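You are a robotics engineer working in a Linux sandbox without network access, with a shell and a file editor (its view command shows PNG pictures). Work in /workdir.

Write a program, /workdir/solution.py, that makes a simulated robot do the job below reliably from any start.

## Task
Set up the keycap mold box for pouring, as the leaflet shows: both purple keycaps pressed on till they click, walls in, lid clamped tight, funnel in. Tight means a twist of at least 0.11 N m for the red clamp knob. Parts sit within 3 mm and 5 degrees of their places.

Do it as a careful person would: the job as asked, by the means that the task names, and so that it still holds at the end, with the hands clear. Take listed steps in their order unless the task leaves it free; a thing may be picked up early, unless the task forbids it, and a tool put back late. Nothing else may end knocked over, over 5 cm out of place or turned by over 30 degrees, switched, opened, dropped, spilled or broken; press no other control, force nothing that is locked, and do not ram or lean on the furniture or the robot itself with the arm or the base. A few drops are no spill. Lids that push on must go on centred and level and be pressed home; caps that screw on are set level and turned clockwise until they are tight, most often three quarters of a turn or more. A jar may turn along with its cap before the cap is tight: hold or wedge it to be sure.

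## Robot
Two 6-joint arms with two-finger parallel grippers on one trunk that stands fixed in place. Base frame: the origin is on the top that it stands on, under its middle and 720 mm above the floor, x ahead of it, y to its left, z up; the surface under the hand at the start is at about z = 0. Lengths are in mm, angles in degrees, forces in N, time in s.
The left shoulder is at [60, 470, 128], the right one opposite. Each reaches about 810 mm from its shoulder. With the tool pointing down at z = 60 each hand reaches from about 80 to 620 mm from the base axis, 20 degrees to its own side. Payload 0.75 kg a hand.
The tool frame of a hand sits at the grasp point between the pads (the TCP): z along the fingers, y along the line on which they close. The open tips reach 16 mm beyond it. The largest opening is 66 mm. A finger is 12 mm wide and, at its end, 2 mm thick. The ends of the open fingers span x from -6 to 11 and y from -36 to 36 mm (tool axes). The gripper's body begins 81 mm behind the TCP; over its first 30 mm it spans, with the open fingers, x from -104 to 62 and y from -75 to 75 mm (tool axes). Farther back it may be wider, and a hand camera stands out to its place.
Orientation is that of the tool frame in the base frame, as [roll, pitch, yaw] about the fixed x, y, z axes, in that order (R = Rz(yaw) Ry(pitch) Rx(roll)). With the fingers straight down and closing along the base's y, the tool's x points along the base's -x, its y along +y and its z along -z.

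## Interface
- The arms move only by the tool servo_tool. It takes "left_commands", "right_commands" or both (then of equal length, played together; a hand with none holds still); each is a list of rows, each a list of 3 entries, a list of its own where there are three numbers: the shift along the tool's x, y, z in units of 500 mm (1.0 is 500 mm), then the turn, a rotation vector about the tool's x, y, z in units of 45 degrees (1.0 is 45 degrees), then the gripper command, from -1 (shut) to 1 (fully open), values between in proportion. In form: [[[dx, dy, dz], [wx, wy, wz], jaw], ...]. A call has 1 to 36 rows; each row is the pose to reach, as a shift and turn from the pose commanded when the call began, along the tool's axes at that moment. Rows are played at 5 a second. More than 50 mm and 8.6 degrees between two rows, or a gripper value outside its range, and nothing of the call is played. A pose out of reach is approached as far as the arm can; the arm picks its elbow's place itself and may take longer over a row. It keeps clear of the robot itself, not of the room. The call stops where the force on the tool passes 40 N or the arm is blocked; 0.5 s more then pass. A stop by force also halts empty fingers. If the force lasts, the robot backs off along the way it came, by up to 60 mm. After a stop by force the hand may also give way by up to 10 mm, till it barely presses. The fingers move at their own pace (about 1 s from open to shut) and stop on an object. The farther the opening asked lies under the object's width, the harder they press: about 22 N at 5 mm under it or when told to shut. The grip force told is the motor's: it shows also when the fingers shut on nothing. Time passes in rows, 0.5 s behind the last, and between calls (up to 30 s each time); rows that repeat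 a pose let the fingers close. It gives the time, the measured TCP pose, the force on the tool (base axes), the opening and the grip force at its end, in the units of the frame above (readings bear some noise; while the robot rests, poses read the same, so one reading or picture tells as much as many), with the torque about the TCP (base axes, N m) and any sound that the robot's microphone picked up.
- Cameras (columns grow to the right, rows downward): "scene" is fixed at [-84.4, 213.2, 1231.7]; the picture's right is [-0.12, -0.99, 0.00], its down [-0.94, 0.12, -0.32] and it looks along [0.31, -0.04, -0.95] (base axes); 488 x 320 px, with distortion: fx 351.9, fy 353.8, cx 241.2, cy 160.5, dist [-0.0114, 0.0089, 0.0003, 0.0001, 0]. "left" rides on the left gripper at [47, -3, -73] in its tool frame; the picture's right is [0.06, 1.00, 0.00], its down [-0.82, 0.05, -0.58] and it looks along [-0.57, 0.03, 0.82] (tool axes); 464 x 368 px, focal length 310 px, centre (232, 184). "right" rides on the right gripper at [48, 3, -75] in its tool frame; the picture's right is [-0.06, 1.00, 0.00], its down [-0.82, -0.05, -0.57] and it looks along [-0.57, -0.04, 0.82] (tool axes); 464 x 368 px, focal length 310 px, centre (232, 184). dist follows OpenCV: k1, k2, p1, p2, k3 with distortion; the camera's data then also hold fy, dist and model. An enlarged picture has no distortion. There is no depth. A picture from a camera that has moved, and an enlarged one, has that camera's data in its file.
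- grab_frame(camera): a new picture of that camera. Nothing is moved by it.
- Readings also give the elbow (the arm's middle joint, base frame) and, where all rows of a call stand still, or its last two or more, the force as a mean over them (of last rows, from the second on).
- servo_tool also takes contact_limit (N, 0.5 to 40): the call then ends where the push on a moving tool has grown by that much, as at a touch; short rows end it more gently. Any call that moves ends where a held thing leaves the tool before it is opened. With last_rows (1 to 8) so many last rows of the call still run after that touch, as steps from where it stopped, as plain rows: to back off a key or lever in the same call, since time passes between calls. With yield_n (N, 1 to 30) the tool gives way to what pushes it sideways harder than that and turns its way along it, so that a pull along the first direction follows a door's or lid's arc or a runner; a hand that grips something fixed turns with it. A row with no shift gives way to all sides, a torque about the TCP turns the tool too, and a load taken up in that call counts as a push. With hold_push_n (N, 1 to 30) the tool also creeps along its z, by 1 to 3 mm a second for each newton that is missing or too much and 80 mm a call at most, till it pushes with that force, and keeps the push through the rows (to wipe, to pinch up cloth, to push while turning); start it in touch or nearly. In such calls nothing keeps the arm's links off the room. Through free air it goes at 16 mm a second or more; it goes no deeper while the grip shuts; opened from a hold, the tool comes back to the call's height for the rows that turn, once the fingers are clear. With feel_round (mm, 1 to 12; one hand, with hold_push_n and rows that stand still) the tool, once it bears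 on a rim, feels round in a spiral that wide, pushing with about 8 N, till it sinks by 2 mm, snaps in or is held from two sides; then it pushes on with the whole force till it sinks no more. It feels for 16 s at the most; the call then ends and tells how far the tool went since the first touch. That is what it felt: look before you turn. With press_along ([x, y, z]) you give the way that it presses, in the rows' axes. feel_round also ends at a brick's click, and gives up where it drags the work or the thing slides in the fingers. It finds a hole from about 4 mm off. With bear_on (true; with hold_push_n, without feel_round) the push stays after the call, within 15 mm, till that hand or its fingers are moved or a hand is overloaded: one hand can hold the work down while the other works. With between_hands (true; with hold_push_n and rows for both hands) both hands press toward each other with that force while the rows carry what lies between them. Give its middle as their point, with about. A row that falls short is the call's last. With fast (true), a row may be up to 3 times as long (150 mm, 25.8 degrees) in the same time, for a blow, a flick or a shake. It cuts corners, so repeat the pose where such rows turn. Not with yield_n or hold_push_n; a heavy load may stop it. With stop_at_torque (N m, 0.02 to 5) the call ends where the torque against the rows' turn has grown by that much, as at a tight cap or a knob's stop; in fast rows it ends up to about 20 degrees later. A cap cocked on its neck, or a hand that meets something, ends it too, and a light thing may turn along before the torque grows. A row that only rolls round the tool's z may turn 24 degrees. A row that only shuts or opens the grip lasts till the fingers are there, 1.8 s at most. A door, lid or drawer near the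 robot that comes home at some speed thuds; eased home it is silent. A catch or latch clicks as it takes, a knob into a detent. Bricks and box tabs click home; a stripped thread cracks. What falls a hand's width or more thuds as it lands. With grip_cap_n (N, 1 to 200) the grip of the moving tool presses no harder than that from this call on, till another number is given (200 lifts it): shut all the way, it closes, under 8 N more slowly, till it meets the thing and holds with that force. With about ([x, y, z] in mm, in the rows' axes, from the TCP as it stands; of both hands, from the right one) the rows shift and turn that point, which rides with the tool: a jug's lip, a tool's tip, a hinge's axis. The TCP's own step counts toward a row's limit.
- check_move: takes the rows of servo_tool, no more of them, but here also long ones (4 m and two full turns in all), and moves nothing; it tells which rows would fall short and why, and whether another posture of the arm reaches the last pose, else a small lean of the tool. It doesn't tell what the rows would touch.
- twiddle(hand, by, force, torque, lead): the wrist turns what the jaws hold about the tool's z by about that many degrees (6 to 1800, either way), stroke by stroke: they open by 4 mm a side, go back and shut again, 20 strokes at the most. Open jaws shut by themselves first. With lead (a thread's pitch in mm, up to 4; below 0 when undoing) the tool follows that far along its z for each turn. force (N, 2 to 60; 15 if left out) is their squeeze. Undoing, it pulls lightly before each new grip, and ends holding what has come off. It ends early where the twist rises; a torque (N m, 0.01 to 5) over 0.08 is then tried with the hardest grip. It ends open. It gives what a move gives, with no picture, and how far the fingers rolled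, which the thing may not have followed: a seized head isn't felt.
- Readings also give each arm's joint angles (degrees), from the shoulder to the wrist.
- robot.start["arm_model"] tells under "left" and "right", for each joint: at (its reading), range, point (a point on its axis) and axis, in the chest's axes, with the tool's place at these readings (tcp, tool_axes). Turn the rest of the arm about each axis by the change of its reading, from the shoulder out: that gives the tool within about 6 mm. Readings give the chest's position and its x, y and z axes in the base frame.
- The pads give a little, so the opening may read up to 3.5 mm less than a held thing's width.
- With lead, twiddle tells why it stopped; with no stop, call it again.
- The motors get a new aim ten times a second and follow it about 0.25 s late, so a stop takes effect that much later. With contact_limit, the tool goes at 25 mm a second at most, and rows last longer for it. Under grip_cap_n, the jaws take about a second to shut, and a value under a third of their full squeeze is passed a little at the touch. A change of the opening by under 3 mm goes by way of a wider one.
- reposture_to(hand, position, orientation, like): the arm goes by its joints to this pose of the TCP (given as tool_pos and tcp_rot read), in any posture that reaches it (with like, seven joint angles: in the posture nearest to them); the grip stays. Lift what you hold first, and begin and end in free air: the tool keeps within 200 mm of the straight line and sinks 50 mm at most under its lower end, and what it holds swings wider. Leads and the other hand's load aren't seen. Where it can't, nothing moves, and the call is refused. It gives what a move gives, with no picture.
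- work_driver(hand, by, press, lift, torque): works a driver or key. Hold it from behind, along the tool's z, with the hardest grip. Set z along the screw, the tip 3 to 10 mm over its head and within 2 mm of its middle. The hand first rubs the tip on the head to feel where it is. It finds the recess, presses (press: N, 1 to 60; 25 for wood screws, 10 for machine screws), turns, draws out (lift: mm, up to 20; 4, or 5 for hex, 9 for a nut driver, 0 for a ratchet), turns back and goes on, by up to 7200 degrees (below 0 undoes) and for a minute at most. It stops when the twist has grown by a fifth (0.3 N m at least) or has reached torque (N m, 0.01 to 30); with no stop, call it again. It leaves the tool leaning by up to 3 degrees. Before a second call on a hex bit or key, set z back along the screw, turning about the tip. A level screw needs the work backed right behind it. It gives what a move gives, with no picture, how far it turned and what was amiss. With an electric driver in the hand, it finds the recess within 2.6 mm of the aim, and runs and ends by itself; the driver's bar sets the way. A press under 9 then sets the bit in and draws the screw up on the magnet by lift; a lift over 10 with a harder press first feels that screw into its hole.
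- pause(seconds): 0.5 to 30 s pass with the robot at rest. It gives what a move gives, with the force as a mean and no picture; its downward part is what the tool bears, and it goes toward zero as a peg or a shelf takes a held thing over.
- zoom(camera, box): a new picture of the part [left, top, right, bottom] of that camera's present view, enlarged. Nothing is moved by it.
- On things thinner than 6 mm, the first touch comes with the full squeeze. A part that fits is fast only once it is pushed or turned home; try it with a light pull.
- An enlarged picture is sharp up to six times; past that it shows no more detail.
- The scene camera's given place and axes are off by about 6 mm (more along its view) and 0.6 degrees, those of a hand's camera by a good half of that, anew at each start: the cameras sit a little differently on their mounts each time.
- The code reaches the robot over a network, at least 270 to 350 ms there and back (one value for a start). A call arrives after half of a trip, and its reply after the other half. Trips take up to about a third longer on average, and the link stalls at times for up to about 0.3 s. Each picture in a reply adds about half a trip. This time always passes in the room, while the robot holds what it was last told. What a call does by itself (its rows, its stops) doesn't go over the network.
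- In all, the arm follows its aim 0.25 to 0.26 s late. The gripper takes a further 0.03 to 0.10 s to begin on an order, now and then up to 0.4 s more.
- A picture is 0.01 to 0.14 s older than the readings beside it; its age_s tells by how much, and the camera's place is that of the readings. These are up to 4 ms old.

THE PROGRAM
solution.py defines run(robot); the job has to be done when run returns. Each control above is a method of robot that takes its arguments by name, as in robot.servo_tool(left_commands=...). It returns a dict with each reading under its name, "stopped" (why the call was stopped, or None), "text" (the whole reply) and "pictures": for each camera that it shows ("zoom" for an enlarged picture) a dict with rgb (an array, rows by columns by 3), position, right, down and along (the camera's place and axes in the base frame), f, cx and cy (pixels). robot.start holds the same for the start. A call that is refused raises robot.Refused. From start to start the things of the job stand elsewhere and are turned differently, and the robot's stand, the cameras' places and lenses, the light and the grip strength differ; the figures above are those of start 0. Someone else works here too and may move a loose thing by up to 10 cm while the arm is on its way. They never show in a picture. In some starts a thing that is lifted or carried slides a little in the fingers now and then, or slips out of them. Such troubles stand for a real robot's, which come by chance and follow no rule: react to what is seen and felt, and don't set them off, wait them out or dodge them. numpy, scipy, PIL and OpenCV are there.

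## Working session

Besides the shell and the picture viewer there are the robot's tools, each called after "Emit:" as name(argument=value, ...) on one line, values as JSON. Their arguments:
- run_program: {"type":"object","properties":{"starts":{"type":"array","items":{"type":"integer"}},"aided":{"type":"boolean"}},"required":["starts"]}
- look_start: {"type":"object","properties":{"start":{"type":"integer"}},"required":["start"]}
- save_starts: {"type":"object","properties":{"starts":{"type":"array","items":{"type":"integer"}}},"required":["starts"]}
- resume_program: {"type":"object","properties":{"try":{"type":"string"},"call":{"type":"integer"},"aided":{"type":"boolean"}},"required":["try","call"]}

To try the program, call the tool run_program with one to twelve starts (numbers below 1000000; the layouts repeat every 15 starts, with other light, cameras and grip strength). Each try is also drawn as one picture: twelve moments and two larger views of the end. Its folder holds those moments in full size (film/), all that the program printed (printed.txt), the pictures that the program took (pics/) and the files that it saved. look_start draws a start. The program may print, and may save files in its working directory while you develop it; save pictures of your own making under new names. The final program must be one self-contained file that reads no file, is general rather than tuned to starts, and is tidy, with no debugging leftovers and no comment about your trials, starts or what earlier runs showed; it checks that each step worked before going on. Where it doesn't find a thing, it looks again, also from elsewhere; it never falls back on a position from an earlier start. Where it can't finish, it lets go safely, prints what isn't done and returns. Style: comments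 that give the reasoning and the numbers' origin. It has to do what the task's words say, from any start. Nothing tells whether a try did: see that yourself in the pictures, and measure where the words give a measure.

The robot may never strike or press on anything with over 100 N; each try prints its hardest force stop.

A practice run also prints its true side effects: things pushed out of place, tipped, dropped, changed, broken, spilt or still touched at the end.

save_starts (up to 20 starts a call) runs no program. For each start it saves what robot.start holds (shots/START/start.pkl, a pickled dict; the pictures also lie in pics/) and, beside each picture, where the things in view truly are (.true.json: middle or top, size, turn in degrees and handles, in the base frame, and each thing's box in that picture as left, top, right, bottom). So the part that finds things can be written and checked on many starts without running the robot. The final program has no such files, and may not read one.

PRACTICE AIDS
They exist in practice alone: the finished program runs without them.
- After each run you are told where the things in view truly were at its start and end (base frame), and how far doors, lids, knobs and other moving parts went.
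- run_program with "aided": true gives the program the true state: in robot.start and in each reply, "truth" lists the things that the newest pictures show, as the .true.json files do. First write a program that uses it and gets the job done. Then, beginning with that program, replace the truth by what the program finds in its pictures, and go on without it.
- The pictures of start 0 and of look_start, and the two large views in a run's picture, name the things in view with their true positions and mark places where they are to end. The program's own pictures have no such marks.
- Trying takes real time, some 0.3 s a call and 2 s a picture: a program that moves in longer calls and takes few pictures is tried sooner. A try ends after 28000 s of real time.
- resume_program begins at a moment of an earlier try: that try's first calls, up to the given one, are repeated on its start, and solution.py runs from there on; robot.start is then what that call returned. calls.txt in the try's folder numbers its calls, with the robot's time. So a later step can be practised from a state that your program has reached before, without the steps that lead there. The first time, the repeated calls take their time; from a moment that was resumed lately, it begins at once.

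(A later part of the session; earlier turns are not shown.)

```bash
cd /workdir/dev && cat p5_chain.py p6_arm.py rec.py p8_job.py
```

```text
# ======================================================================================
# The arms
# ======================================================================================

# Waist, shoulder, elbow, forearm roll, wrist bend and wrist roll; the third reading is no joint.
JOINTS = [0, 1, 3, 4, 5, 6]
# Planned poses keep about 10 degrees from the joints' stops, and away from a straight elbow or
# wrist, where a small move of the tool needs a large one of the joints.
LOWEST = np.array([-160, -90, 28, -95, 20, -163])
HIGHEST = np.array([160, 64, 168, 95, 116, 163])


class Chain:
    """The geometry of one arm. With all joints at zero it points up, the elbow kinked forward."""

    def __init__(self, model, chest):
        _, self.shoulder, elbow, _, wrist, _ = np.array(model["point"])[JOINTS] + chest
        self.upper, self.fore = norm(elbow - self.shoulder), norm(wrist - elbow)
        self.hand = norm(np.array(model["tcp"]) + chest - wrist)
        self.kink = model["at"][3] - angle(elbow - self.shoulder, wrist - elbow)

    def forward(self, q):
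        return (shift(*self.shoulder) @ turn(EZ, -q[0]) @ turn(EY, q[1] + self.kink) @ shift(z=self.upper)
                @ turn(EY, q[2] - self.kink) @ shift(z=self.fore)
                @ turn(EZ, -q[3]) @ turn(EY, q[4]) @ turn(EZ, -q[5]) @ shift(z=self.hand))

    def bulk(self, q):
        """A rough shape round the upper arm, the forearm and the hand."""
        T, s = self.forward(q), Shape()
        elbow = self.shoulder + apply(turn(EZ, -q[0]) @ turn(EY, q[1] + self.kink), self.upper * EZ)
        points = [self.shoulder, elbow, T[:3, 3] - self.hand * T[:3, 2], T[:3, 3]]
        ball = unit([way for way in itertools.product((-1, 0, 1), repeat=3) if any(way)])
        for a, b, radius in zip(points, points[1:], (55, 65, 90)):
            s.solid(np.vstack([a + radius * ball, b + radius * ball]))
        return s

    def inverse(self, T):
        """The joint angles for a tool pose, elbow up. Out of reach, the arm is stretched toward it."""
        wrist = T[:3, 3] - self.hand * T[:3, 2] - self.shoulder
        cosine = (wrist @ wrist - self.upper ** 2 - self.fore ** 2) / (2 * self.upper * self.fore)
        bend = np.arccos(np.clip(cosine, -1, 1))
        slope = (np.arctan2(norm(wrist[:2]), wrist[2])
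                 - np.arctan2(self.fore * np.sin(bend), self.upper + self.fore * np.cos(bend)))
        M = (turn(EY, -np.degrees(slope + bend)) @ turn(EZ, -heading(wrist)) @ T)[:3, :3]
        return np.array([-heading(wrist), np.degrees(slope) - self.kink, np.degrees(bend) + self.kink,
                         -heading(M[:2, 2]), angle(M[:, 2], EZ), -heading((-M[2, 0], M[2, 1]))])


# A joint rests short of its aim: by its sag under the arm's weight, and by its slack against its
# last motion, from friction. Degrees, from comparing aims with readings after free moves; the
# shoulder's figures hold at 400 mm of reach and grow with it.
SAG = np.array([0.0, -0.95, -0.42, 0.0, 0.0, 0.05])
SLACK = np.array([0.18, 0.66, 0.42, 0.18, 0.24, 0.2])


class Trouble(Exception):
    """A step went wrong; the text says how."""


class Arm:
    """One arm and its camera. Poses are true ones: the readings with the joints' offsets added."""

    def __init__(self, robot, side):
        self.robot, self.side = robot, side
        self.chain = Chain(robot.start["arm_model"][side], robot.start["chest position"])
        self.offsets = np.zeros(6)
        self.read(robot.start)
        self.aim = self.joints + self.lag(self.joints)      # what the motors are believed to have been told last
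        self.goal = self.pose               # where that aim was meant to bring the tool
        self.jaw = OPEN
        self.load = None                    # the part in the fingers, with its pose in the tool's frame
        self.grasp = self.source = None     # the grasp in which it was taken, and its pose before that
        self.clicked = False                # whether the microphone has picked up a click
        self.given_mount = inv(self.pose) @ given_camera(robot.start["pictures"][side])
        self.mount = self.given_mount
        self.frame = Picture(robot.start["pictures"][side], np.eye(4))

    def read(self, reply):
        rotation = Rotation.from_euler("xyz", reply[self.side + "_tcp_rot"], degrees=True).as_matrix()
        self.joints = self.chain.inverse(pose(rotation, reply[self.side + "_tool_pos"]))
        self.opening = reply[self.side + "_gripper_width"]
        self.reply = reply

    @property
    def pose(self):
        return self.chain.forward(self.joints + self.offsets)

    def solve(self, T):
        return self.chain.inverse(T) - self.offsets

    def room(self, T):
        """How many degrees the joints have to spare at a pose; below zero it is out of reach."""
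        q = self.solve(T)
        return min((q - LOWEST).min(), (HIGHEST - q).min())

    def play(self, aims, **options):
        """Send joint aims as rows, within the rows' limits. Tells whether all were played."""
        poses = [self.chain.forward(self.aim)]
        for aim in aims:
            poses += line(poses[-1], self.chain.forward(aim), 48, 8.2)
        for first in range(0, len(poses) - 1, 36):
            if not self.send([inv(poses[first]) @ T for T in poses[first + 1:first + 37]], **options):
                return False
        self.aim = aims[-1]
        return True

    def send(self, steps, **options):
        """Play poses, given from the one last commanded, as one call. Tells whether all were played."""
        jaw = float(np.clip(2 * self.jaw / OPEN - 1, -1, 1))
        rows = [[(T[:3, 3] / 500).tolist(), (np.degrees(rotvec(T)) / 45).tolist(), jaw] for T in steps]
        self.read(self.robot.servo_tool(**{self.side + "_commands": rows}, **options))
        self.clicked |= any(word in str(self.reply.get("heard")) for word in ("snap", "click"))
        if self.reply.get("heard"): note("HEARD", self.reply["heard"])
        if self.reply["stopped"]:
            note("STOP", self.reply["stopped"])
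            self.aim, self.goal = self.joints + self.lag(self.joints), self.pose
        return not self.reply["stopped"]

    def roll(self, degrees, rate, **options):
        """Turn the wrist alone, clockwise seen from behind, by `rate` degrees a row. Tells whether it got through."""
        while abs(degrees) > 0.1:
            part = np.clip(degrees, -min(170, 35 * rate), min(170, 35 * rate))
            angles = np.linspace(0, part, int(np.ceil(abs(part) / rate)) + 1)[1:]
            if not self.send([turn(EZ, a) for a in angles], **options):
                return False
            self.aim, self.goal = self.aim - np.r_[np.zeros(5), part], self.pose
            degrees -= part
        return True

    @property
    def twist(self):
        """The torque (N m) against a clockwise roll, with the wrist's own friction."""
        return -float(self.pose[:3, 2] @ self.reply[self.side + "_torque"])

    @property
    def push(self):
        """The force (N) with which the hand presses down, with the joints' friction."""
        return self.reply[self.side + "_wrist_force"][2]

    def lag(self, q, way=0):
        """How far past q to aim for the joints to come to q, moving this way (each from -1 to 1)."""
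        reach = self.chain.upper * np.sin(np.radians(q[1] + self.chain.kink)) + self.chain.fore * np.sin(np.radians(q[1] + q[2]))
        return (SAG + SLACK * way) * np.array([1, max(reach, 200) / 400, 1, 1, 1, 1])

    def play_freely(self, aims):
        if not self.play(aims):
            raise Trouble(f"the {self.side} arm was stopped on its way ({self.reply['stopped']})")

    def follow(self, path):
        """Go through joint positions in free air, aiming past each by what the joints fall short."""
        ways = np.clip(np.diff([self.joints] + list(path), axis=0) / 0.2, -1, 1)
        aims = [q + self.lag(q, way) for q, way in zip(path, ways)]
        self.play_freely(aims + aims[-1:])
        # The robot doesn't tell its aim, but in free air that lies within the slack of the reading.
        self.aim = np.clip(self.aim, *(self.joints + self.lag(self.joints, way) for way in (-1, 1)))
        self.goal = self.pose

    def move(self, T, step=30.0):
        """Go straight to a pose in free air, `step` mm a row."""
        self.follow([self.solve(P) for P in line(self.pose, T, step)])

    def approach(self, T, back, stay=False):
        """Come to a pose exactly, from `back` (a vector) before it.

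        Friction makes small reversals unpredictable, so every joint comes from one side, in ever
        shorter steps, and each step is corrected by what the one before fell short. If the hand is to
        stay there, the pull against friction is then taken off, or it would creep on as the fingers work.
        """
        goal = self.solve(T)
        lead = self.solve(shift(*back) @ T) - goal
        side = np.where(np.abs(lead) > SLACK, np.sign(lead), np.where(self.joints > goal, 1, -1))
        lead = side * np.maximum(np.abs(lead), 3 * SLACK)
        self.move(self.chain.forward(goal + lead + self.offsets))
        bias = self.lag(goal, -side)
        for share in (0.55, 0.27, 0.1, 0.0):
            self.play_freely([goal + share * lead + bias] * 2)
            bias = bias + 0.8 * (goal + share * lead - self.joints)
        if stay:
            self.play_freely([self.aim + self.lag(goal) - self.lag(goal, -side)])
        self.goal = T

    def go_on(self, *goals, step=2.0):
        """Go on from the last exact goal through others, with the same allowance for the joints' lag.

        Gives how far the tool stays above the last. On what is in its way it presses with about
        1.4 N for each mm of that; in free air it stays within 1.3 mm.
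        """
        bias = self.aim - self.solve(self.goal)
        aims = [self.solve(P) + bias for A, B in zip((self.goal,) + goals, goals) for P in line(A, B, step)]
        self.goal = goals[-1]
        self.play_freely(aims + aims[-1:])
        return self.pose[2, 3] - self.goal[2, 3]

    def set_jaw(self, width):
        """Open or shut the fingers, and give them the second that this takes."""
        self.jaw = width
        self.play_freely([self.aim] * 5)

    def look(self, box=None):
        """A picture from the hand's camera, or an enlarged one of a part of its view."""
        if box is None:
            data = self.robot.grab_frame(camera=self.side)["pictures"][self.side]
        else:
            data = self.robot.zoom(camera=self.side, box=[float(v) for v in box])["pictures"]["zoom"]
        # The picture carries the camera's place by the readings, so these are fresh as well.
        self.joints = self.chain.inverse(given_camera(data) @ inv(self.given_mount))
        picture = Picture(data, self.pose @ self.mount)
        picture.arm, picture.blockers = self, [(hand_shape(round(min(self.opening, OPEN))), self.pose)]
        return picture

    def look_at(self, points, margin=20):
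        """A picture enlarged so far that these points just fill it, four times at the most."""
        pixels = np.clip(self.frame.project(apply(inv(self.pose @ self.mount), points)), 0, self.frame.size)
        low, high = pixels.min(0) - margin, pixels.max(0) + margin
        half = self.frame.size * np.clip(np.max((high - low) / self.frame.size), 0.25, 1) / 2
        middle = np.clip((low + high) / 2, half, self.frame.size - half)
        return self.look(np.r_[middle - half, middle + half] if half[0] < 0.45 * self.frame.size[0] else None)

    def find_mount(self, picture):
        """Find where the camera truly sits on the hand, from a picture of the open fingers. Tells whether surely."""
        picture.camera, picture.blockers = self.given_mount, []
        starts = [shift(*(self.given_mount[:3, 2] * depth + EY * across))
                  for depth in (-10, 0, 10) for across in (-3, 3)]
        best = best_of(fit(hand_shape(OPEN), start, picture, 6, (6, 6, 10, 1, 1, 1)) for start in starts)
        self.mount = inv(best.pose) @ self.given_mount
        note("mount", self.side, round(best.score, 2), d6(self.mount, self.given_mount))
        return best.score > 0.8


import pickle, time, os
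LOG = []
class Rec:
    """development recorder"""
    def __init__(s, robot): s._r = robot; s.start = robot.start; s.Refused = robot.Refused; s.truth = {}; s.note(robot.start); s.n = 0
    def note(s, r):
        for a in (r.get('truth') or []): s.truth[(a['name'], a.get('id', tuple(np.round(a['centre'], -1))))] = a
    def __getattr__(s, name):
        f = getattr(s._r, name)
        def call(**kw):
            r = f(**kw); s.n += 1; s.last = r
            LOG.append(dict(n=s.n, call=name, kw={k: v for k, v in kw.items() if 'commands' not in k}, r={k: v for k, v in r.items() if k != 'pictures'}))
            return r
        return call
def keep(name, obj): pickle.dump(obj, open(name + '.pkl', 'wb'))
def pic_data(p): return dict(rgb=p.rgb, f=p.f, cx=p.centre[0] + .5, cy=p.centre[1] + .5, position=p.eye, right=p.camera[:3, 0], down=p.camera[:3, 1], along=p.camera[:3, 2])
np.set_printoptions(precision=2, suppress=True, linewidth=200)
def tool_at(x, y, z, yaw=0, lean=0): return shift(x, y, z) @ turn(EZ, yaw) @ turn(EY, 180 + lean)
def d6(A, B): return difference(A, B) * [1, 1, 1, 57.3, 57.3, 57.3]
NOTES = []
ROBOT = []
def note(*a):
    with open('notes.txt', 'a') as f: print(ROBOT[0].n if ROBOT else '', *[round(float(x), 2) if isinstance(x, float) else x for x in a], file=f)
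SHOWN = []
def show(picture, items, text=''):
    k = len(SHOWN); SHOWN.append(1); im = cv2.resize(picture.rgb, None, fx=1.5, fy=1.5, interpolation=cv2.INTER_CUBIC)
    for j, (shape, T) in enumerate(items):
        pl, px, ac, to, rim, _ = visible_edges(shape, T, picture, [it for i, it in enumerate(items) if i != j])
        for p in px[::2]: cv2.circle(im, tuple(np.round(((p + 0.5) * 1.5 - 0.5) * 16).astype(int)), 13, [(0, 255, 0), (255, 255, 0), (255, 0, 255), (0, 255, 255)][j % 4], -1, cv2.LINE_AA, 4)
    cv2.putText(im, f'{k} {text}', (4, im.shape[0] - 8), 0, .6, (255, 255, 255), 2)
    cv2.imwrite(f'v{k:03d}.jpg', im[:, :, ::-1]); note(f'v{k:03d}', text)
    keep(f'v{k:03d}', dict(pic=pic_data(picture), items=[T for s, T in items], tool=picture.blockers[0][1] if picture.arm else None, opening=2 * abs(picture.blockers[0][0].edges[0, 1]) if picture.arm else None, text=text))

NAMES = {'keycap': 'keycap', 'long wall': 'long mold', 'short wall': 'short mold', 'lid': 'mold lid', 'knob': 'knob', 'funnel': 'funnel'}
def truth(thing, arm, mold=None, held=None):
    tr = ROBOT[0].last.get('truth')
    if not tr: return
    mid = thing.middle if mold is None else apply(arm.pose, thing.middle if held is None else apply(held, thing.kind.middle))
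    c = [a for a in tr if NAMES[thing.kind.name] in a['name']]
    if not c: return
    a = min(c, key=lambda a: norm(mid - a['centre'])); b = [b for b in tr if 'box base' in b['name']]
    if mold is None or not b: return note('    TRUE', a['centre'], a['yaw'], a['tilt'], 'est-true', mid - a['centre'])
    b = b[0]; rel = apply(turn(EZ, -b['yaw']), np.array(a['centre']) - b['centre']) + [0, 0, 33]
    note('    TRUE rel', rel, 'yaw', a['yaw'] - b['yaw'], 'tilt', a['tilt'], 'base', b['centre'], b['yaw'], b['tilt'], 'est rel', apply(inv(mold.pose), mid))
DUMPS = []
def dump(J):
    DUMPS.append(1)
    if J.mold is None: return
    keep(f'state{len(DUMPS)}', dict(arms=[dict(offsets=a.offsets, mount=a.mount, joints=a.joints) for a in J.arms], leaflet=J.leaflet.pose, board=J.board.pose, mold=J.mold.pose,
        loose=[(t.kind.name, t.pose, t.score) for t in J.loose], fitted=[(k.name, p) for k, p in J.fitted]))
def run(robot):
    robot = Rec(robot); ROBOT.append(robot)
    try: work(robot)
    finally: keep('log', LOG)
# ======================================================================================
# Planning how a part gets to its place
# ======================================================================================

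Plan = collections.namedtuple("Plan", "cost arm grasp pick opening")
RELEASE = 6.0       # how much wider than a part the fingers open to let go of it
KNOB_OPENING = 37.0
# Ways to get the fingers round a part, for ever tighter spots: the room on each side of the part,
# how far the fingertips may stop short by coming to rest on something, and what that costs.
SQUEEZES = [(7.5, 0, 0), (4.5, 0, 1.5), (2.8, 0, 4), (4.5, 3.8, 8)]


def above(T, low):
    """T raised so far that `low`, the height of its load's lowest point, clears everything."""
    return shift(z=max(CLEAR_HEIGHT - low, 25)) @ T


def drawn_back(T):
    """The tool drawn back along its fingers till their tips clear everything."""
    return T @ shift(z=-np.clip((CLEAR_HEIGHT + TIP_Z - T[2, 3]) / max(-T[2, 2], 0.6), 50, 110))


def strain(arm, poses):
    """What it costs an arm to take these poses: nothing with joints to spare, no end out of reach."""
    room = np.inf
    for T in poses:
        room = min(room, arm.room(T))
        if room < 0:
            return np.inf
    return max(12 - room, 0) / 6 + abs(arm.solve(poses[0])[5]) / 300


def points_down(T):
    """Whether the fingers are at most 56 degrees from straight down, with the jaws about level."""
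    return T[2, 2] < -0.56 and abs(T[2, 1]) < 0.55


class Planner(Bench):
    def pick_options(self, arm, thing, grasp, without):
        """The cheapest way for an arm to take a thing in one grasp: cost, tool pose, opening."""
        options = []
        for T in filter(points_down, (thing.pose @ twin @ grasp.pose for twin in thing.kind.twins)):
            cost = strain(arm, [T, drawn_back(T), shift(z=60) @ T]) + abs(T[2, 1]) * 6
            if cost < np.inf:
                options.append((cost + np.abs(arm.solve(T) - arm.joints)[3:].max() / 200, T))
        best = np.inf, None, None
        sunk = np.clip(-self.height(thing), 0, 5) if options else 0
        for (cost, T), (spare, give, price) in itertools.product(sorted(options, key=lambda option: option[0]), SQUEEZES):
            cost, opening, P = cost + price, min(grasp.width + 2 * spare, OPEN), shift(z=sunk + give) @ T
            if cost < best[0] and all(self.clearance(P @ shift(z=-back), opening, without) > 1.2 for back in (0, 8, 30, 80)):
                cost += max(6 - self.clearance(shift(z=4) @ P, opening, without), 0) / 2
                if cost < best[0]:
                    best = cost, T, opening
        return best

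    def place_options(self, arm, kind, held, width, target, without=None, least=0.4):
        """The cheapest way to bring a held part (its pose in the tool's frame) to a target: cost, twin."""
        best = np.inf, None
        opening, low = min(width + RELEASE, OPEN), apply(target, kind.shape.corners)[:, 2].min()
        for twin in kind.twins:
            T = target @ twin @ inv(held)
            path = [T, above(T, low), shift(z=kind.entry + 25) @ T, drawn_back(T)]
            cost = strain(arm, path) + abs(T[2, 1]) * 6 if points_down(T) else np.inf
            if cost < best[0] and all(self.clearance(P, opening, without) > least for P in path):
                cost += max(4 - self.clearance(shift(z=3) @ T, opening, without), 0) / 2
                if cost < best[0]:
                    best = cost, twin
        return best

    def stations(self, thing):
        """Poses in which a part may be set down: on free spots near it, near the mold and between the arms."""
        kind = thing.kind
        # The spots lie on the board and on the table in front of it and behind it.
        points = apply(self.board.pose, list(itertools.product(range(-260, 261, 20), range(-180, 181, 20), [0])))
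        points = points[points[:, 0] > 110]
        inside = self.inside_board(points)
        points[:, 2] = BOARD_TOP * (inside > 0)
        gaps = [other.shape.gaps(apply(inv(other.pose), points + 9 * EZ))
                for other in self.things(thing) if other is not self.board]
        on_racks = self.board.shape.gaps(apply(inv(self.board.pose), points + 9 * EZ)) < 1
        gaps.append(np.linalg.norm(points[:, None] - points[on_racks], axis=2).min(1, initial=200) + 10)
        room = np.min(gaps + [np.abs(inside) + 25], axis=0) - kind.radius
        free = points[room > min(35, room.max() - 10)]
        spots = {np.linalg.norm(free - near, axis=1).argmin() for near in (thing.middle, self.mold.middle, (280, 0, 0))}
        return [Thing(kind.shape, kind.resting(attitude, free[spot]), kind)
                for spot in spots for rest in kind.rests for attitude in kind.attitudes(rest, 30)]

    def holds(self, kind):
        return list(itertools.product(self.arms, sorted(kind.grasps, key=lambda grasp: grasp.cost)))

    def finishing_cost(self, arm, grasp, thing, place):
        if not grasp.direct:
            return np.inf
        return self.place_options(arm, thing.kind, inv(grasp.pose), grasp.width, self.mold.pose @ place, thing)[0]

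    def detours(self, thing, place):
        """Ways by stations, worked out back from the place.

        Gives the stations, what it costs to go on from each, and what it costs to go on from each hold.
        """
        stations, holds = self.stations(thing), self.holds(thing.kind)
        links = np.array([[self.pick_options(arm, station, grasp, thing)[0] + grasp.cost for arm, grasp in holds]
                          for station in stations])
        onward = np.array([self.finishing_cost(arm, grasp, thing, place) for arm, grasp in holds])
        for _ in range(4):
            leaving = (links + onward).min(1) + 10
            onward = np.minimum(onward, (links + leaving[:, None]).min(0))
        return stations, leaving, onward

    def plan(self, thing, place):
        """How to take a part so that it gets to its place at the least cost, or None."""
        holds = self.holds(thing.kind)

        def cheapest(onward):
            best = Plan(np.inf, None, None, None, None)
            for index, (arm, grasp) in enumerate(holds):
                if grasp.cost < best.cost and (cost := grasp.cost + onward(index)) < best.cost:
                    taking, T, opening = self.pick_options(arm, thing, grasp, thing)
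                    if cost + taking < best.cost:
                        best = Plan(cost + taking, arm, grasp, T, opening)
            return best if best.arm else None

        return (cheapest(lambda index: self.finishing_cost(*holds[index], thing, place))
                or cheapest(self.detours(thing, place)[2].__getitem__))

    def station_for(self, arm, place):
        """Where to set down the held part so that it gets on best, or None."""
        load, best = arm.load, (np.inf, None)
        stations, leaving, _ = self.detours(Thing(load.shape, arm.pose @ load.pose, load.kind), place)
        for cost, station in sorted(zip(np.minimum(leaving, 100), stations), key=lambda way: way[0]):
            if cost < best[0]:
                putting, twin = self.place_options(arm, load.kind, load.pose, arm.grasp.width, station.pose, least=-2)
                if cost + putting < best[0]:
                    best = cost + putting, station.pose @ twin
        return best[1]

    def roll_range(self, arm, T):
        """The widest range of the wrist's roll, in steps of 5 degrees, that keeps the hand at a knob clear."""
        q = arm.solve(T)

        def clear(roll):
            P = arm.chain.forward(np.r_[q[:5], roll] + arm.offsets)
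            return all(arm.room(Q) > 0 and self.clearance(Q, KNOB_OPENING, self.mold) > 4 for Q in (P, drawn_back(P)))

        runs = [list(rolls) for free, rolls in itertools.groupby(range(-160, 161, 5), clear) if free]
        return max(runs, key=len, default=[])
```

```bash
cd /workdir/dev && cat p9_job.py mock.py
```

```text
# ======================================================================================
# The job
# ======================================================================================

# Where a part is aimed at in one try after another, along and across the fingers' gap. The slots
# and holes forgive about 1.2 mm, and a picture tells the first of these two ways less well.
AIMS = [(0, 0), (0, 0), (1.8, 0), (-1.8, 0), (0, 1.4), (0, -1.4), (3.6, 0), (-3.6, 0)]
BLOCKED = 2.3       # the tool stays this far above its goal only if something is in its way
TIGHT = 0.21        # N m as read: the 0.11 asked for, and up to 0.1 of the wrist's friction and noise


class Job(Planner):
    def __init__(self, robot):
        super().__init__(robot)
        self.lost = None        # where a part left the fingers that hasn't been seen since

    # ---------------------------------------------------------------- taking a part

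    def find(self, kind):
        """The loose part of a kind that is nearest to the mold. If none is known, look from ever more places."""
        def known():
            return [thing for thing in self.loose if thing.kind is kind]

        near = self.mold.middle
        if self.lost is not None:
            near, self.lost = self.lost * (1, 1, 0), None
            self.loose = [thing for thing in self.loose if thing.kind is not kind]
            self.notice(kind, self.overview())
            for picture in self.views(near, 1, 260):
                seen = self.notice(kind, picture)
                show(picture, [one.solid for one in seen], "where lost")
        if not known():
            self.notice(kind, self.overview())
        # At 290 mm a hand's camera sees 430 by 340 mm, so these views overlap by half.
        grid = np.array(list(itertools.product((110, 280, 450), range(-250, 600, 165), [10])))
        for point in sorted(grid, key=lambda point: norm(point - near)):
            if not known():
                for picture in self.views(point, 1, 290):
                    seen = self.notice(kind, picture)
                    show(picture, [one.solid for one in seen], "sweep")
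        if not known():
            raise Trouble(f"no {kind.name} is to be seen")
        return min(known(), key=lambda thing: norm(thing.middle - self.mold.middle) + 1000 * (thing.score < 0.2))

    def find_again(self, thing, picture):
        """Find a part anew in a hand's picture. Someone may have moved it."""
        kind, board = thing.kind, self.board
        board.pose = flat(fit(board.shape, board.pose, picture, 5, (2, 2, 1, 0.1, 0.1, 0.4), others=[self.mold.solid]).pose)
        self.loose.remove(thing)
        if kind is LID:
            seen = [thing] * self.locate(thing, picture, 130)
            self.loose += seen
        else:
            seen = self.notice(kind, picture)
        if not seen:
            show(picture, [self.board.solid], f"no {kind.name}")
            self.mirages.append(thing)
            raise Trouble(f"the {kind.name} isn't where it was")
        thing = min(seen, key=lambda one: norm(one.middle - thing.middle))
        self.settle(thing, picture, 3)
        show(picture, [one.solid for one in seen] + [self.board.solid], f"{kind.name} {[round(one.score, 2) for one in seen]}")
        return thing

    def get_over(self, thing, place):
        """Bring a hand over a part, planning anew with each look at it. Gives the part and the plan."""
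        plan = self.plan(thing, place)
        if plan is None:        # a closer look may show that it lies otherwise
            for picture in self.views(thing.middle, 2):
                thing = self.find_again(thing, picture)
            plan = self.plan(thing, place)
        for _ in range(4):
            if plan is None:
                break
            arm, before = plan.arm, thing.middle
            self.use(arm)
            arm.jaw = OPEN
            self.travel(arm, drawn_back(plan.pick))
            thing = self.find_again(thing, arm.look())
            plan = self.plan(thing, place)
            if plan and plan.arm is arm and norm(thing.middle - before) < 30:
                return thing, plan
        raise Trouble(f"no grasp takes the {thing.kind.name} to its place")

    def pick(self, thing, place):
        """Take a part up, in a grasp that brings it to its place or on its way there. Gives the arm."""
        thing, plan = self.get_over(thing, place)
        kind, arm, grasp = thing.kind, plan.arm, plan.grasp
        arm.jaw = plan.opening
        self.travel(arm, drawn_back(plan.pick))
        arm.move(plan.pick @ shift(z=-32))
        arm.set_jaw(plan.opening)
        picture = arm.look_at(thing.corners, 30)
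        self.settle(thing, picture, 4)
        show(picture, [thing.solid], f"close {thing.score:.2f}")
        T = min((thing.pose @ twin @ grasp.pose for twin in kind.twins), key=lambda T: apart(T, plan.pick)[1])
        note("pick", kind.name, arm.side, round(plan.cost, 1), "lean", 180 - tilt(T), "tilt", tilt(thing.pose), "height", self.height(thing), d6(T, plan.pick))
        truth(thing, arm)
        if thing.score < 0.45 or apart(T, plan.pick)[0] > 10:
            raise Trouble(f"the {kind.name} isn't where it was")
        arm.approach(T, -22 * T[:3, 2])
        held = inv(arm.pose) @ T @ inv(grasp.pose)
        held[1, 3] = inv(grasp.pose)[1, 3]      # the fingers centre the part between them
        note("  at", d6(arm.pose, T))
        arm.set_jaw(0)
        note("  grip", arm.opening, arm.reply[arm.side + "_grip_force"], d6(arm.pose, T))
        # The pads give, so the opening reads up to 3.5 mm less than the part's width.
        if not -3.6 < arm.opening - grasp.width < 2:
            raise Trouble(f"the fingers didn't close on the {kind.name} as they should")
        self.loose.remove(thing)
        arm.load, arm.grasp = Thing(kind.shape, held, kind), grasp
        arm.move(shift(z=14) @ T, 5)
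        arm.move(shift(z=60) @ T, 15)
        if not self.see_load(arm, arm.look_at(apply(arm.pose, arm.load.corners), 40)):
            self.set_down(arm, T)
            raise Trouble(f"the {kind.name} wasn't in the fingers as it should be")
        return arm

    @staticmethod
    def check_grip(arm):
        if arm.opening < 2:     # the thinnest part is 5 mm
            raise Trouble(f"the {arm.load.kind.name} has slipped out of the fingers")

    def see_load(self, arm, picture):
        """Find how the part sits in the fingers. Tells whether it was found.

        A picture tells depth poorly, so the part counts as being where it was gripped, unless it fits
        clearly better slid along the pads or turned between them.
        """
        self.check_grip(arm)
        load, view = arm.load, picture.seen_from(arm.pose)
        best = fit(load.shape, load.anchor, view, 3, (0.7, 0.3, 0.4, 0.5, 0.5, 1), load.kind.paint)
        note("  in hand", round(best.score, 2), best.count, d6(best.pose, load.anchor), "opening", arm.opening)
        if best.score < 0.85:
            pads = shift(TIP_X, 0, TIP_Z - 4)
            starts = [shift(z=slid) @ pads @ turn(EY, turned) @ inv(pads) @ load.anchor
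                      for slid in (0, 6) for turned in range(-45, 46, 15)]
            moved = max((fit(load.shape, start, view, 5, (3, 0.4, 5, 0.7, 8, 1.5), load.kind.paint) for start in starts),
                        key=lambda found: found.score * found.count ** 0.25)
            note("  slid?", round(moved.score, 2), moved.count, d6(moved.pose, load.anchor))
            if moved.score > max(best.score + 0.12, 0.5):
                best, load.anchor = moved, moved.pose
        show(picture, [(load.shape, arm.pose @ best.pose)], f"held {best.score:.2f}")
        truth(load, arm, self.mold, best.pose)
        if best.score > 0.4:
            load.pose = best.pose
        return best.score > 0.4

    # ---------------------------------------------------------------- letting go of it

    def let_go(self, arm):
        """Ease the press, open the fingers a little and draw them back."""
        arm.go_on(shift(z=-0.5) @ arm.pose, step=4)
        arm.load = None
        arm.set_jaw(min(arm.grasp.width + RELEASE, OPEN))
        self.withdraw(arm)

    @staticmethod
    def withdraw(arm):
        T = arm.pose
        arm.move(T @ shift(z=-15), 5)
        arm.move(drawn_back(T), 15)

    def set_down(self, arm, T):
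        """Lower the held part till it touches, which should be near the tool pose T, and let go of it."""
        arm.approach(shift(z=6) @ T, 18 * EZ)
        for height in range(2, -11, -2):
            if arm.go_on(shift(z=height) @ T) > BLOCKED:
                break
        self.check_grip(arm)
        self.loose.append(Thing(arm.load.shape, arm.pose @ arm.load.pose, arm.load.kind))
        note("  set down at", height)
        truth(self.loose[-1], arm)
        self.let_go(arm)

    def put_aside(self, arm, place):
        """Set the held part down on a free spot, so that it can be taken anew."""
        station = self.station_for(arm, place)
        if station is None:
            raise Trouble(f"the {arm.load.kind.name} can't be set down as it is held")
        note("station", station[:3, 3], tilt(station))
        self.travel(arm, above(station @ inv(arm.load.pose), apply(station, arm.load.shape.corners)[:, 2].min()))
        self.see_load(arm, arm.look())
        self.set_down(arm, station @ inv(arm.load.pose))

    # ---------------------------------------------------------------- putting it in

    def see_both(self, arm):
        """Find the held part and the mold in one picture, so that the arm's errors drop out."""
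        picture = arm.look()
        self.see_load(arm, picture)
        before = self.mold.pose
        if not self.locate(self.mold, picture, 130, [(arm.load.shape, arm.pose @ arm.load.pose)]):
            self.rise(arm)
            self.seek_mold()
            raise Trouble("the mold wasn't where it had been")
        if apart(self.mold.pose, before)[0] > 20:
            raise Trouble("the mold has been moved")

    def tool_at(self, arm, place, height):
        """The tool's pose that holds the part this far above a place."""
        return self.mold.pose @ shift(z=height) @ place @ inv(arm.load.pose)

    def miss(self, arm, place):
        """How far the held part is beside a place, at the worst end of its foot, and how far above it."""
        kind = arm.load.kind
        foot = kind.shape.corners[kind.shape.corners[:, 2] < 1] * (not kind.round)
        off = apply(inv(self.mold.pose) @ arm.pose @ arm.load.pose, foot) - apply(place, foot)
        return np.linalg.norm(off[:, :2], axis=1).max(), off[:, 2].mean()

    def line_up(self, arm, place):
        """Bring the held part just above where it goes in."""
        kind = arm.load.kind
        T = above(self.tool_at(arm, place, 0), self.mold.pose[2, 3] + place[2, 3])
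        if kind is LID:     # it hides the mold, so the look is taken from beside it
            T = max((shift(z=up) @ T @ shift(y=y) for y in (85, -85) for up in (20, 0)),
                    key=lambda P: min(arm.room(P), self.clearance(P, OPEN, load=arm.load), 8))
        self.travel(arm, T)
        self.see_both(arm)
        for _ in range(3):
            arm.approach(self.tool_at(arm, place, kind.entry + 4), 18 * self.mold.pose[:3, 2])
            if kind is not LID:
                self.see_both(arm)
            note("  lined up", np.array(self.miss(arm, place)))
            if self.miss(arm, place)[0] < 0.9:
                break

    def press(self, arm, place, height, circle=0.0):
        """Lower the held part to a height, after circling there if asked. Gives how far it stays above it."""
        around = [apply(turn(EZ, a), circle * EX) for a in range(0, 720, 45) if circle]
        short = arm.go_on(*[self.tool_at(arm, place @ shift(*aside), height) for aside in around + [0 * EX]])
        note("  down", height, circle, short, np.array(self.miss(arm, place)), arm.reply[arm.side + "_wrist_force"])
        if circle or short > BLOCKED: truth(arm.load, arm, self.mold)
        self.check_grip(arm)
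        return short

    def push_home(self, arm, place):
        """Lower the held part into its place. Tells whether it got there."""
        kind = arm.load.kind
        if kind is KEYCAP:      # it clicks at 7 to 17 N; the last step is 25 N
            arm.clicked = False
            for height in range(-3, -19, -3):
                self.press(arm, place, height)
                if arm.clicked:
                    return True
            return False
        # In short steps, as a wall that catches at one end turns in the fingers at about 7 N.
        for height in np.arange(kind.entry - 2, max(kind.entry - 11, kind.seat + 2), -2):
            if all(self.press(arm, place, height, circle) > BLOCKED for circle in (0, 2.5)):
                return False
        # The heights are known to about 2 mm, so a part that stops over 3 mm high is caught on something.
        return any(self.press(arm, place, kind.seat - 5, circle) < 5 + 3.2 for circle in (0, 2))

    def insert(self, arm, place):
        """Put the held part into its place and let go of it. Tells whether that could be done in this grasp."""
        kind = arm.load.kind
        for aside in AIMS:
            twin = self.place_options(arm, kind, arm.load.pose, arm.grasp.width, self.mold.pose @ place, least=-2)[1]
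            if twin is None or not arm.grasp.direct:
                break
            aim = place @ twin @ shift(*aside)
            self.line_up(arm, aim)
            if self.push_home(arm, aim):
                self.let_go(arm)
                return True
            arm.move(self.tool_at(arm, aim, kind.entry + 15), 5)
        return False

    def height_in_place(self, kind, place, picture):
        """How far above its place a picture shows a part, or None if it doesn't show it there."""
        expected = shift(z=kind.seat / 2) @ place
        if not self.locate(self.mold, picture, 130, [(kind.shape, self.mold.pose @ expected)]):
            return None
        part = fit(kind.shape, expected, picture.seen_from(self.mold.pose), 4, (0.5, 0.5, 4, 1, 1, 1),
                   kind.paint, [(self.mold.shape, np.eye(4))])
        note("  in place", round(part.score, 2), part.count, d6(part.pose, place))
        show(picture, [self.mold.solid, (kind.shape, self.mold.pose @ part.pose)], "after")
        off = difference(part.pose, place)
        return off[2] if part.score > 0.5 and norm(off[:2]) < 2.5 and tilt(part.pose) < 4 else None

    def sits(self, kind, place, arm=None):
        """Whether a part is seen in its place, by the arm that has just put it there or from other sides."""
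        if arm is not None:
            arm.set_jaw(OPEN)
        for picture in itertools.chain([arm.look()] if arm else [], self.views(apply(self.mold.pose, place[:3, 3]), 2)):
            height = self.height_in_place(kind, place, picture)
            if height is not None and height < kind.seat + 2.5:
                return True
        return False

    def bring(self, kind, place):
        """Bring a part into its place, from wherever it is now. It may have to be set down on the way."""
        for _ in range(5):
            arm = next((arm for arm in self.arms if arm.load is not None), None)
            if arm is None:
                # What slipped out over the mold may have fallen into place; a keycap has to click, though.
                near = self.lost is not None and norm(self.lost - self.mold.middle) < 150
                if near and kind is not KEYCAP and self.sits(kind, place):
                    self.lost = None
                    return
                arm = self.pick(self.find(kind), place)
            self.use(arm)
            if not self.insert(arm, place):
                self.put_aside(arm, place)
                continue
            self.lost = self.mold.middle
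            if not self.sits(kind, place, arm):
                break
            self.lost = None
            return
        raise Trouble(f"the {kind.name} doesn't get into its place")

    # ---------------------------------------------------------------- screwing a knob down

    def over_knob(self, place, height):
        """The tool's pose, with its axis on the stud, in which the fingertips reach 8 mm down the knob's side."""
        return self.mold.pose @ place @ shift(z=height + KNOB_HEIGHT - 8 + TIP_Z) @ turn(EY, 180)

    def get_round_knob(self, place):
        """Look at a knob and set the open fingers round it. Gives the arm and the rolls that it may take."""
        T = self.over_knob(place, 0)
        arm, rolls = max(((arm, self.roll_range(arm, T)) for arm in self.arms),
                         key=lambda choice: len(choice[1]) + min(choice[0].room(T), 10) - apart(choice[0].pose, T)[0] / 40)
        if len(rolls) < 8:
            raise Trouble("there is no room to turn the knob")
        # The camera looks along the tool's -x, and should have the rest of the mold in view.
        poses = [arm.chain.forward(np.r_[arm.solve(T)[:5], roll] + arm.offsets) for roll in rolls]
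        rolled = inv(T) @ max(poses, key=lambda P: P[:3, 0] @ (T[:3, 3] - self.mold.middle))
        self.use(arm)
        arm.jaw = OPEN
        self.travel(arm, drawn_back(T @ rolled))
        height = self.height_in_place(KNOB, place, arm.look())
        if height is None or apart(T, self.over_knob(place, 0))[0] > 20:
            self.seek_mold()
            raise Trouble("the knob wasn't where it had been")
        arm.jaw = KNOB_OPENING
        arm.approach(self.over_knob(place, np.clip(height, 0, KNOB.seat)) @ rolled, 22 * EZ)
        note("  knob", arm.side, rolls[0], rolls[-1], height)
        return arm, rolls

    @staticmethod
    def grip_knob(arm, roll, depth):
        """Roll the open fingers back, grip the knob and bear down on it, so that the mold doesn't turn along."""
        arm.roll(arm.joints[5] - roll, 23)
        arm.set_jaw(0)
        if abs(arm.opening - 24.5) > 3:
            raise Trouble("the fingers didn't close on the knob as they should")
        arm.go_on(shift(z=-depth) @ arm.goal)

    def spin_down(self, place):
        """Turn a knob by two turns or so, in long strokes. Tells whether it began to resist."""
        arm, rolls = self.get_round_knob(place)
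        free = True
        for _ in range(min(6, int(np.ceil(750 / (rolls[-1] - rolls[0]))))):
            self.grip_knob(arm, rolls[-1], 3)
            start = arm.joints[5]
            free = arm.roll(start - rolls[0], 10, stop_at_torque=0.12)
            note("  stroke", start - arm.joints[5], arm.twist, arm.opening)
            truth(Thing(KNOB.shape, shift(z=TIP_Z + 6) @ turn(EY, 180), KNOB), arm, self.mold)
            if free:    # the thread has a pitch of 1 mm
                arm.go_on(shift(z=3 - (start - rolls[0]) / 360) @ arm.goal)
            arm.set_jaw(KNOB_OPENING)
            if not free:
                break
        self.withdraw(arm)
        return not free

    def wrench(self, place):
        """Turn a knob on in steps of 2 degrees, till two readings show that it is tight. Tells whether they did."""
        arm, rolls = self.get_round_knob(place)
        self.grip_knob(arm, min(max(arm.joints[5], rolls[0] + 35), rolls[-1]), 5)
        readings = 0
        for _ in range(16):
            if readings < 2:
                arm.roll(2, 2)
                readings += arm.twist > TIGHT
                note("  fine", arm.twist, arm.aim[5] - arm.joints[5])
        truth(Thing(KNOB.shape, shift(z=TIP_Z + 6) @ turn(EY, 180), KNOB), arm, self.mold)
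        arm.go_on(shift(z=5) @ arm.goal)
        arm.set_jaw(KNOB_OPENING)
        self.withdraw(arm)
        return readings == 2

    def tighten(self, place):
        """Screw a knob down on the lid, which takes six turns."""
        for _ in range(12):
            if self.spin_down(place) and self.wrench(place):
                heights = (self.height_in_place(KNOB, place, picture)
                           for picture in self.views(apply(self.mold.pose, place[:3, 3]), 3))
                if any(height is not None and height < 2.5 for height in heights):
                    return
                raise Trouble("the knob is stiff, but not down on the lid")
        raise Trouble("the knob doesn't get tight")

    # ---------------------------------------------------------------- going on when a step fails

    def rise(self, arm):
        """Bring a hand, with what it holds, up to where it is clear of everything."""
        if arm.load is not None:
            low = apply(arm.pose, arm.load.corners)[:, 2].min()
            if low < CLEAR_HEIGHT - 10:
                arm.move(above(arm.pose, low), 8)
        elif arm.pose[2, 3] < CLEAR_HEIGHT:
            self.withdraw(arm)

    def recover(self):
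        """Find out whether a part is still held, free an empty hand and raise both."""
        for arm in self.arms:
            if arm.load is not None:
                arm.set_jaw(0)
                if arm.opening < 2:
                    self.lost, arm.load = arm.pose[:3, 3], None
            if arm.load is None and arm.jaw == 0:
                arm.set_jaw(min(arm.opening + RELEASE, OPEN))
            self.rise(arm)

    def persist(self, tries, step, *arguments):
        """Try a step till it works."""
        for attempt in range(tries):
            try:
                if attempt:
                    self.recover()
                return step(*arguments)
            except (Trouble, self.robot.Refused) as error:
                reason = str(error)
                note("TROUBLE", reason)
                print("!", reason[:90], end="; ")
                dump(self)
        raise Trouble(reason)

    def install(self, kind, place):
        note("=====", kind.name)
        self.persist(8, self.bring, kind, place)
        if kind is KNOB:
            self.persist(3, self.tighten, place)
        self.mold.shape.add(kind.shape, place)
        self.fitted.append((kind, place))

    def leave(self):
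        """Set down what is still held, and draw both arms back."""
        for arm in self.arms:
            if arm.load is not None:
                self.put_aside(arm, arm.load.kind.places[0])
            self.park(arm)


def work(robot):
    job = Job(robot)
    steps = [(kind, place) for kind in KINDS for place in kind.places]
    try:
        job.persist(3, job.get_ready)
        for step in steps:
            job.install(*step)
        print("The mold box is ready for pouring.")
    except Trouble as trouble:
        print(f"Stopped, as {trouble}. Not done:", ", ".join(kind.name for kind, _ in steps[len(job.fitted):]))
    try:
        job.persist(3, lambda: (job.recover(), job.leave()))
    except Trouble as trouble:
        print(f"The arms are not drawn back, as {trouble}.")
"""Offline smoke test: python3 mock.py LAYOUT [drop=kindname:rest]. Crude kinematics and pictures, no physics."""
import sys,os
exec(open('/workdir/dev/lib.py').read())
COL={'keycap':(110,60,160),'long wall':(40,160,130),'short wall':(235,110,25),'lid':(240,240,240),'knob':(190,40,40),'funnel':(220,170,30)}
def render(cam,f,cx,cy,w,h,items):
    P=Picture(dict(rgb=np.zeros((h,w,3),np.uint8),f=f,cx=cx,cy=cy),cam)
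    rays=P.ray(np.dstack(np.meshgrid(np.arange(w),np.arange(h)))).astype(np.float32)
    depth=np.full((h,w),1e9,np.float32); im=np.full((h,w,3),190,np.float32); L=unit([.45,.25,.85])
    for shape,T,col in items:
        eye=apply(inv(T),P.eye)
        for j,(pl,hull) in enumerate(zip(shape.solids,shape.hulls)):
            px=P.project(apply(T,hull)); lo=np.clip(px.min(0)-1,0,(w,h)).astype(int); hi=np.clip(px.max(0)+2,0,(w,h)).astype(int)
            if (hi<=lo).any(): continue
            c=np.s_[lo[1]:hi[1],lo[0]:hi[0]]; rate=rays[c]@(pl[:,:3]@T[:3,:3].T).T.astype(np.float32); room=(pl[:,3]+(.2 if shape is LID.shape else .9 if len(pl)==6 and j==0 and len(shape.solids)>15 else 0)-pl[:,:3]@eye).astype(np.float32)
            t=room/np.where(abs(rate)<1e-9,1e-9,rate); en=np.where(rate<0,t,-1e9); k=en.argmax(2); en=en.max(2); m=(en>0)&(en<np.where(rate>=0,t,1e9).min(2))&(en<depth[c])
            depth[c][m]=en[m]; im[c][m]=np.array(col(j) if callable(col) else col)*(0.65+0.35*(pl[:,:3]@T[:3,:3].T@L)[k[m]])[:,None]
        for pl,rr in [(shape.outline(eye)[0],0)]:
            if shape is LEAF or shape in (LID.shape,KNOB.shape,FUNNEL.shape):
                q=apply(T,pl); px=np.round(P.project(q)).astype(int); ok=np.all((px>=0)&(px<(w,h)),1); px,q=px[ok],q[ok]
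                ok=np.linalg.norm(q-P.eye,axis=1)<depth[px[:,1],px[:,0]]+3
                for p in px[ok]: im[max(p[1]-1,0):p[1]+1,max(p[0]-1,0):p[0]+1]*=0.75
    return dict(rgb=np.clip(im,0,255).astype(np.uint8),f=f,cx=cx,cy=cy,position=cam[:3,3],right=cam[:3,0],down=cam[:3,1],along=cam[:3,2])
class Mock:
    class Refused(Exception): pass
    def __init__(s,k,drop=None):
        global LEAF
        s.W=W=truth_job(k); LEAF=W.leaflet.shape; s.start=dict(W.robot.start); s.A={a.side:a for a in W.arms}; s.drop=drop; s.turned=0; s.n=0
        for a in W.arms: a.find_mount(Picture(s.start['pictures'][a.side])); a.cmd=a.chain.forward(a.aim); a.held=None; a.opening=66.
        s.S=s.start['pictures']['scene']
    def items(s):
        W=s.W; it=[(W.board.shape,W.board.pose,(200,170,130)),(LEAF,W.leaflet.pose,(250,250,250)),(W.mold.shape,W.mold.pose,lambda j:(110,115,125) if j==0 else (200,200,200) if j in(1,11) else (25,25,25))]
        return it+[(t.shape,t.pose,COL[t.kind.name]) for t in W.loose]+[(hand_shape(round(a.opening)),a.pose,(30,30,30)) for a in W.arms]
    def shot(s,camera,box=None):
        d=s.start['pictures'][camera]; h,w=d['rgb'].shape[:2]; f,cx,cy=d['f'],d['cx'],d['cy']
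        if box is not None: z=w/(box[2]-box[0]); f,cx,cy=f*z,(cx-box[0])*z,(cy-box[1])*z
        a=s.A.get(camera); out=render(given_camera(d) if a is None else a.pose@a.mount,f,cx,cy,w,h,s.items())
        if a: G=a.pose@a.given_mount; out.update(position=G[:3,3],right=G[:3,0],down=G[:3,1],along=G[:3,2])
        return out
    def grab_frame(s,camera): return dict(pictures={camera:s.shot(camera)})
    def zoom(s,camera,box): return dict(pictures={'zoom':s.shot(camera,box)})
    def servo_tool(s,left_commands=None,right_commands=None,**o):
        a=s.A['left' if left_commands else 'right']; rows=left_commands or right_commands; assert 1<=len(rows)<=36; C0=a.cmd; prev=np.eye(4); text=''; stop=None; W=s.W
        for d,w,j in rows:
            D=pose(Rotation.from_rotvec(np.radians(np.array(w)*45)).as_matrix(),np.array(d)*500); dd,da=apart(D,prev); pure=dd<1e-6 and abs(w[0])+abs(w[1])<1e-9
            assert dd<=50 and da<=(24 if pure else 8.6) and -1<=j<=1,(dd,da); prev=D; a.cmd=C0@D; q=a.chain.inverse(a.cmd); q5=a.joints[5]
            a.joints=np.clip(a.joints,q-a.lag(q,1),q-a.lag(q,-1)); want=33*(j+1)
            if a.held:
                t,H,wd=a.held; t.pose=a.pose@H; rel=apply(inv(W.mold.pose),t.middle); low=W.height(t)
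                for pl in t.kind.places:
                    if norm((rel-apply(pl,t.kind.middle))[:2])<4:
                        low=(rel-apply(pl,t.kind.middle))[2]-max(t.kind.seat-getattr(t,'turned',0)/360,0)
                        if t.kind is KEYCAP and low<-3 and not hasattr(t,'c'): t.c=1; text='snap'
                        if t.kind is KNOB and pure:
                            t.turned=getattr(t,'turned',0)+q5-a.joints[5]
                            if t.turned>2160: a.joints[5]+=t.turned-2160; t.turned=2160; stop='torque' if o else None
                if low<0: a.joints=a.chain.inverse(shift(z=-low)@a.pose); t.pose=a.pose@H
                if want>wd: a.held=None
                elif s.drop and s.drop[0] in t.kind.name and t.middle[2]>100:
                    spot=W.stations(t)[0].middle; t.pose=t.kind.resting(turn(EZ,40)@t.kind.rests[int(s.drop[1])].attitude,np.r_[spot[:2],7*(W.inside_board(spot)>0)]); s.drop=None; a.held=None; stop='the held thing left the tool'
            elif want<a.opening:
                for t in sorted(W.loose,key=lambda t:-t.kind.radius):
                    c=apply(inv(a.pose),t.corners); wd=np.ptp(c[:,1])+1
                    if norm(t.middle-apply(a.pose,(3,0,13)))<t.kind.radius and abs(c[:,1].mean())<5 and want<wd<a.opening+2: a.held=t,shift(y=-(c[:,1].max()+c[:,1].min())/2)@inv(a.pose)@t.pose,wd
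            a.opening=a.held[2]-1.3 if a.held else want
            if stop: a.cmd=a.chain.forward(a.joints+a.lag(a.joints)); break
        r=dict(stopped=stop,text=text,heard=text or None)
        for b in W.arms: r.update({b.side+'_tool_pos':b.pose[:3,3],b.side+'_tcp_rot':Rotation.from_matrix(b.pose[:3,:3]).as_euler('xyz',degrees=True),b.side+'_gripper_width':b.opening,b.side+'_grip_force':30,b.side+'_wrist_force':[0,0,0],b.side+'_torque':[0,0,.3*bool(b.held and getattr(b.held[0],'turned',0)>=2160)]})
        return r
M=Mock(int(sys.argv[1]),sys.argv[2].split(':') if len(sys.argv)>2 else None)
d=f'/tmp/mock{sys.argv[1]}'; os.system(f'rm -rf {d}; mkdir {d}'); os.chdir(d)
import runpy; t0=time.time(); runpy.run_path('/workdir/solution.py')['run'](M); print('\ntime',round(time.time()-t0))
for t in M.W.loose: print(t.kind.name,apply(inv(M.W.mold.pose),t.middle).round(1),end=' ')
```

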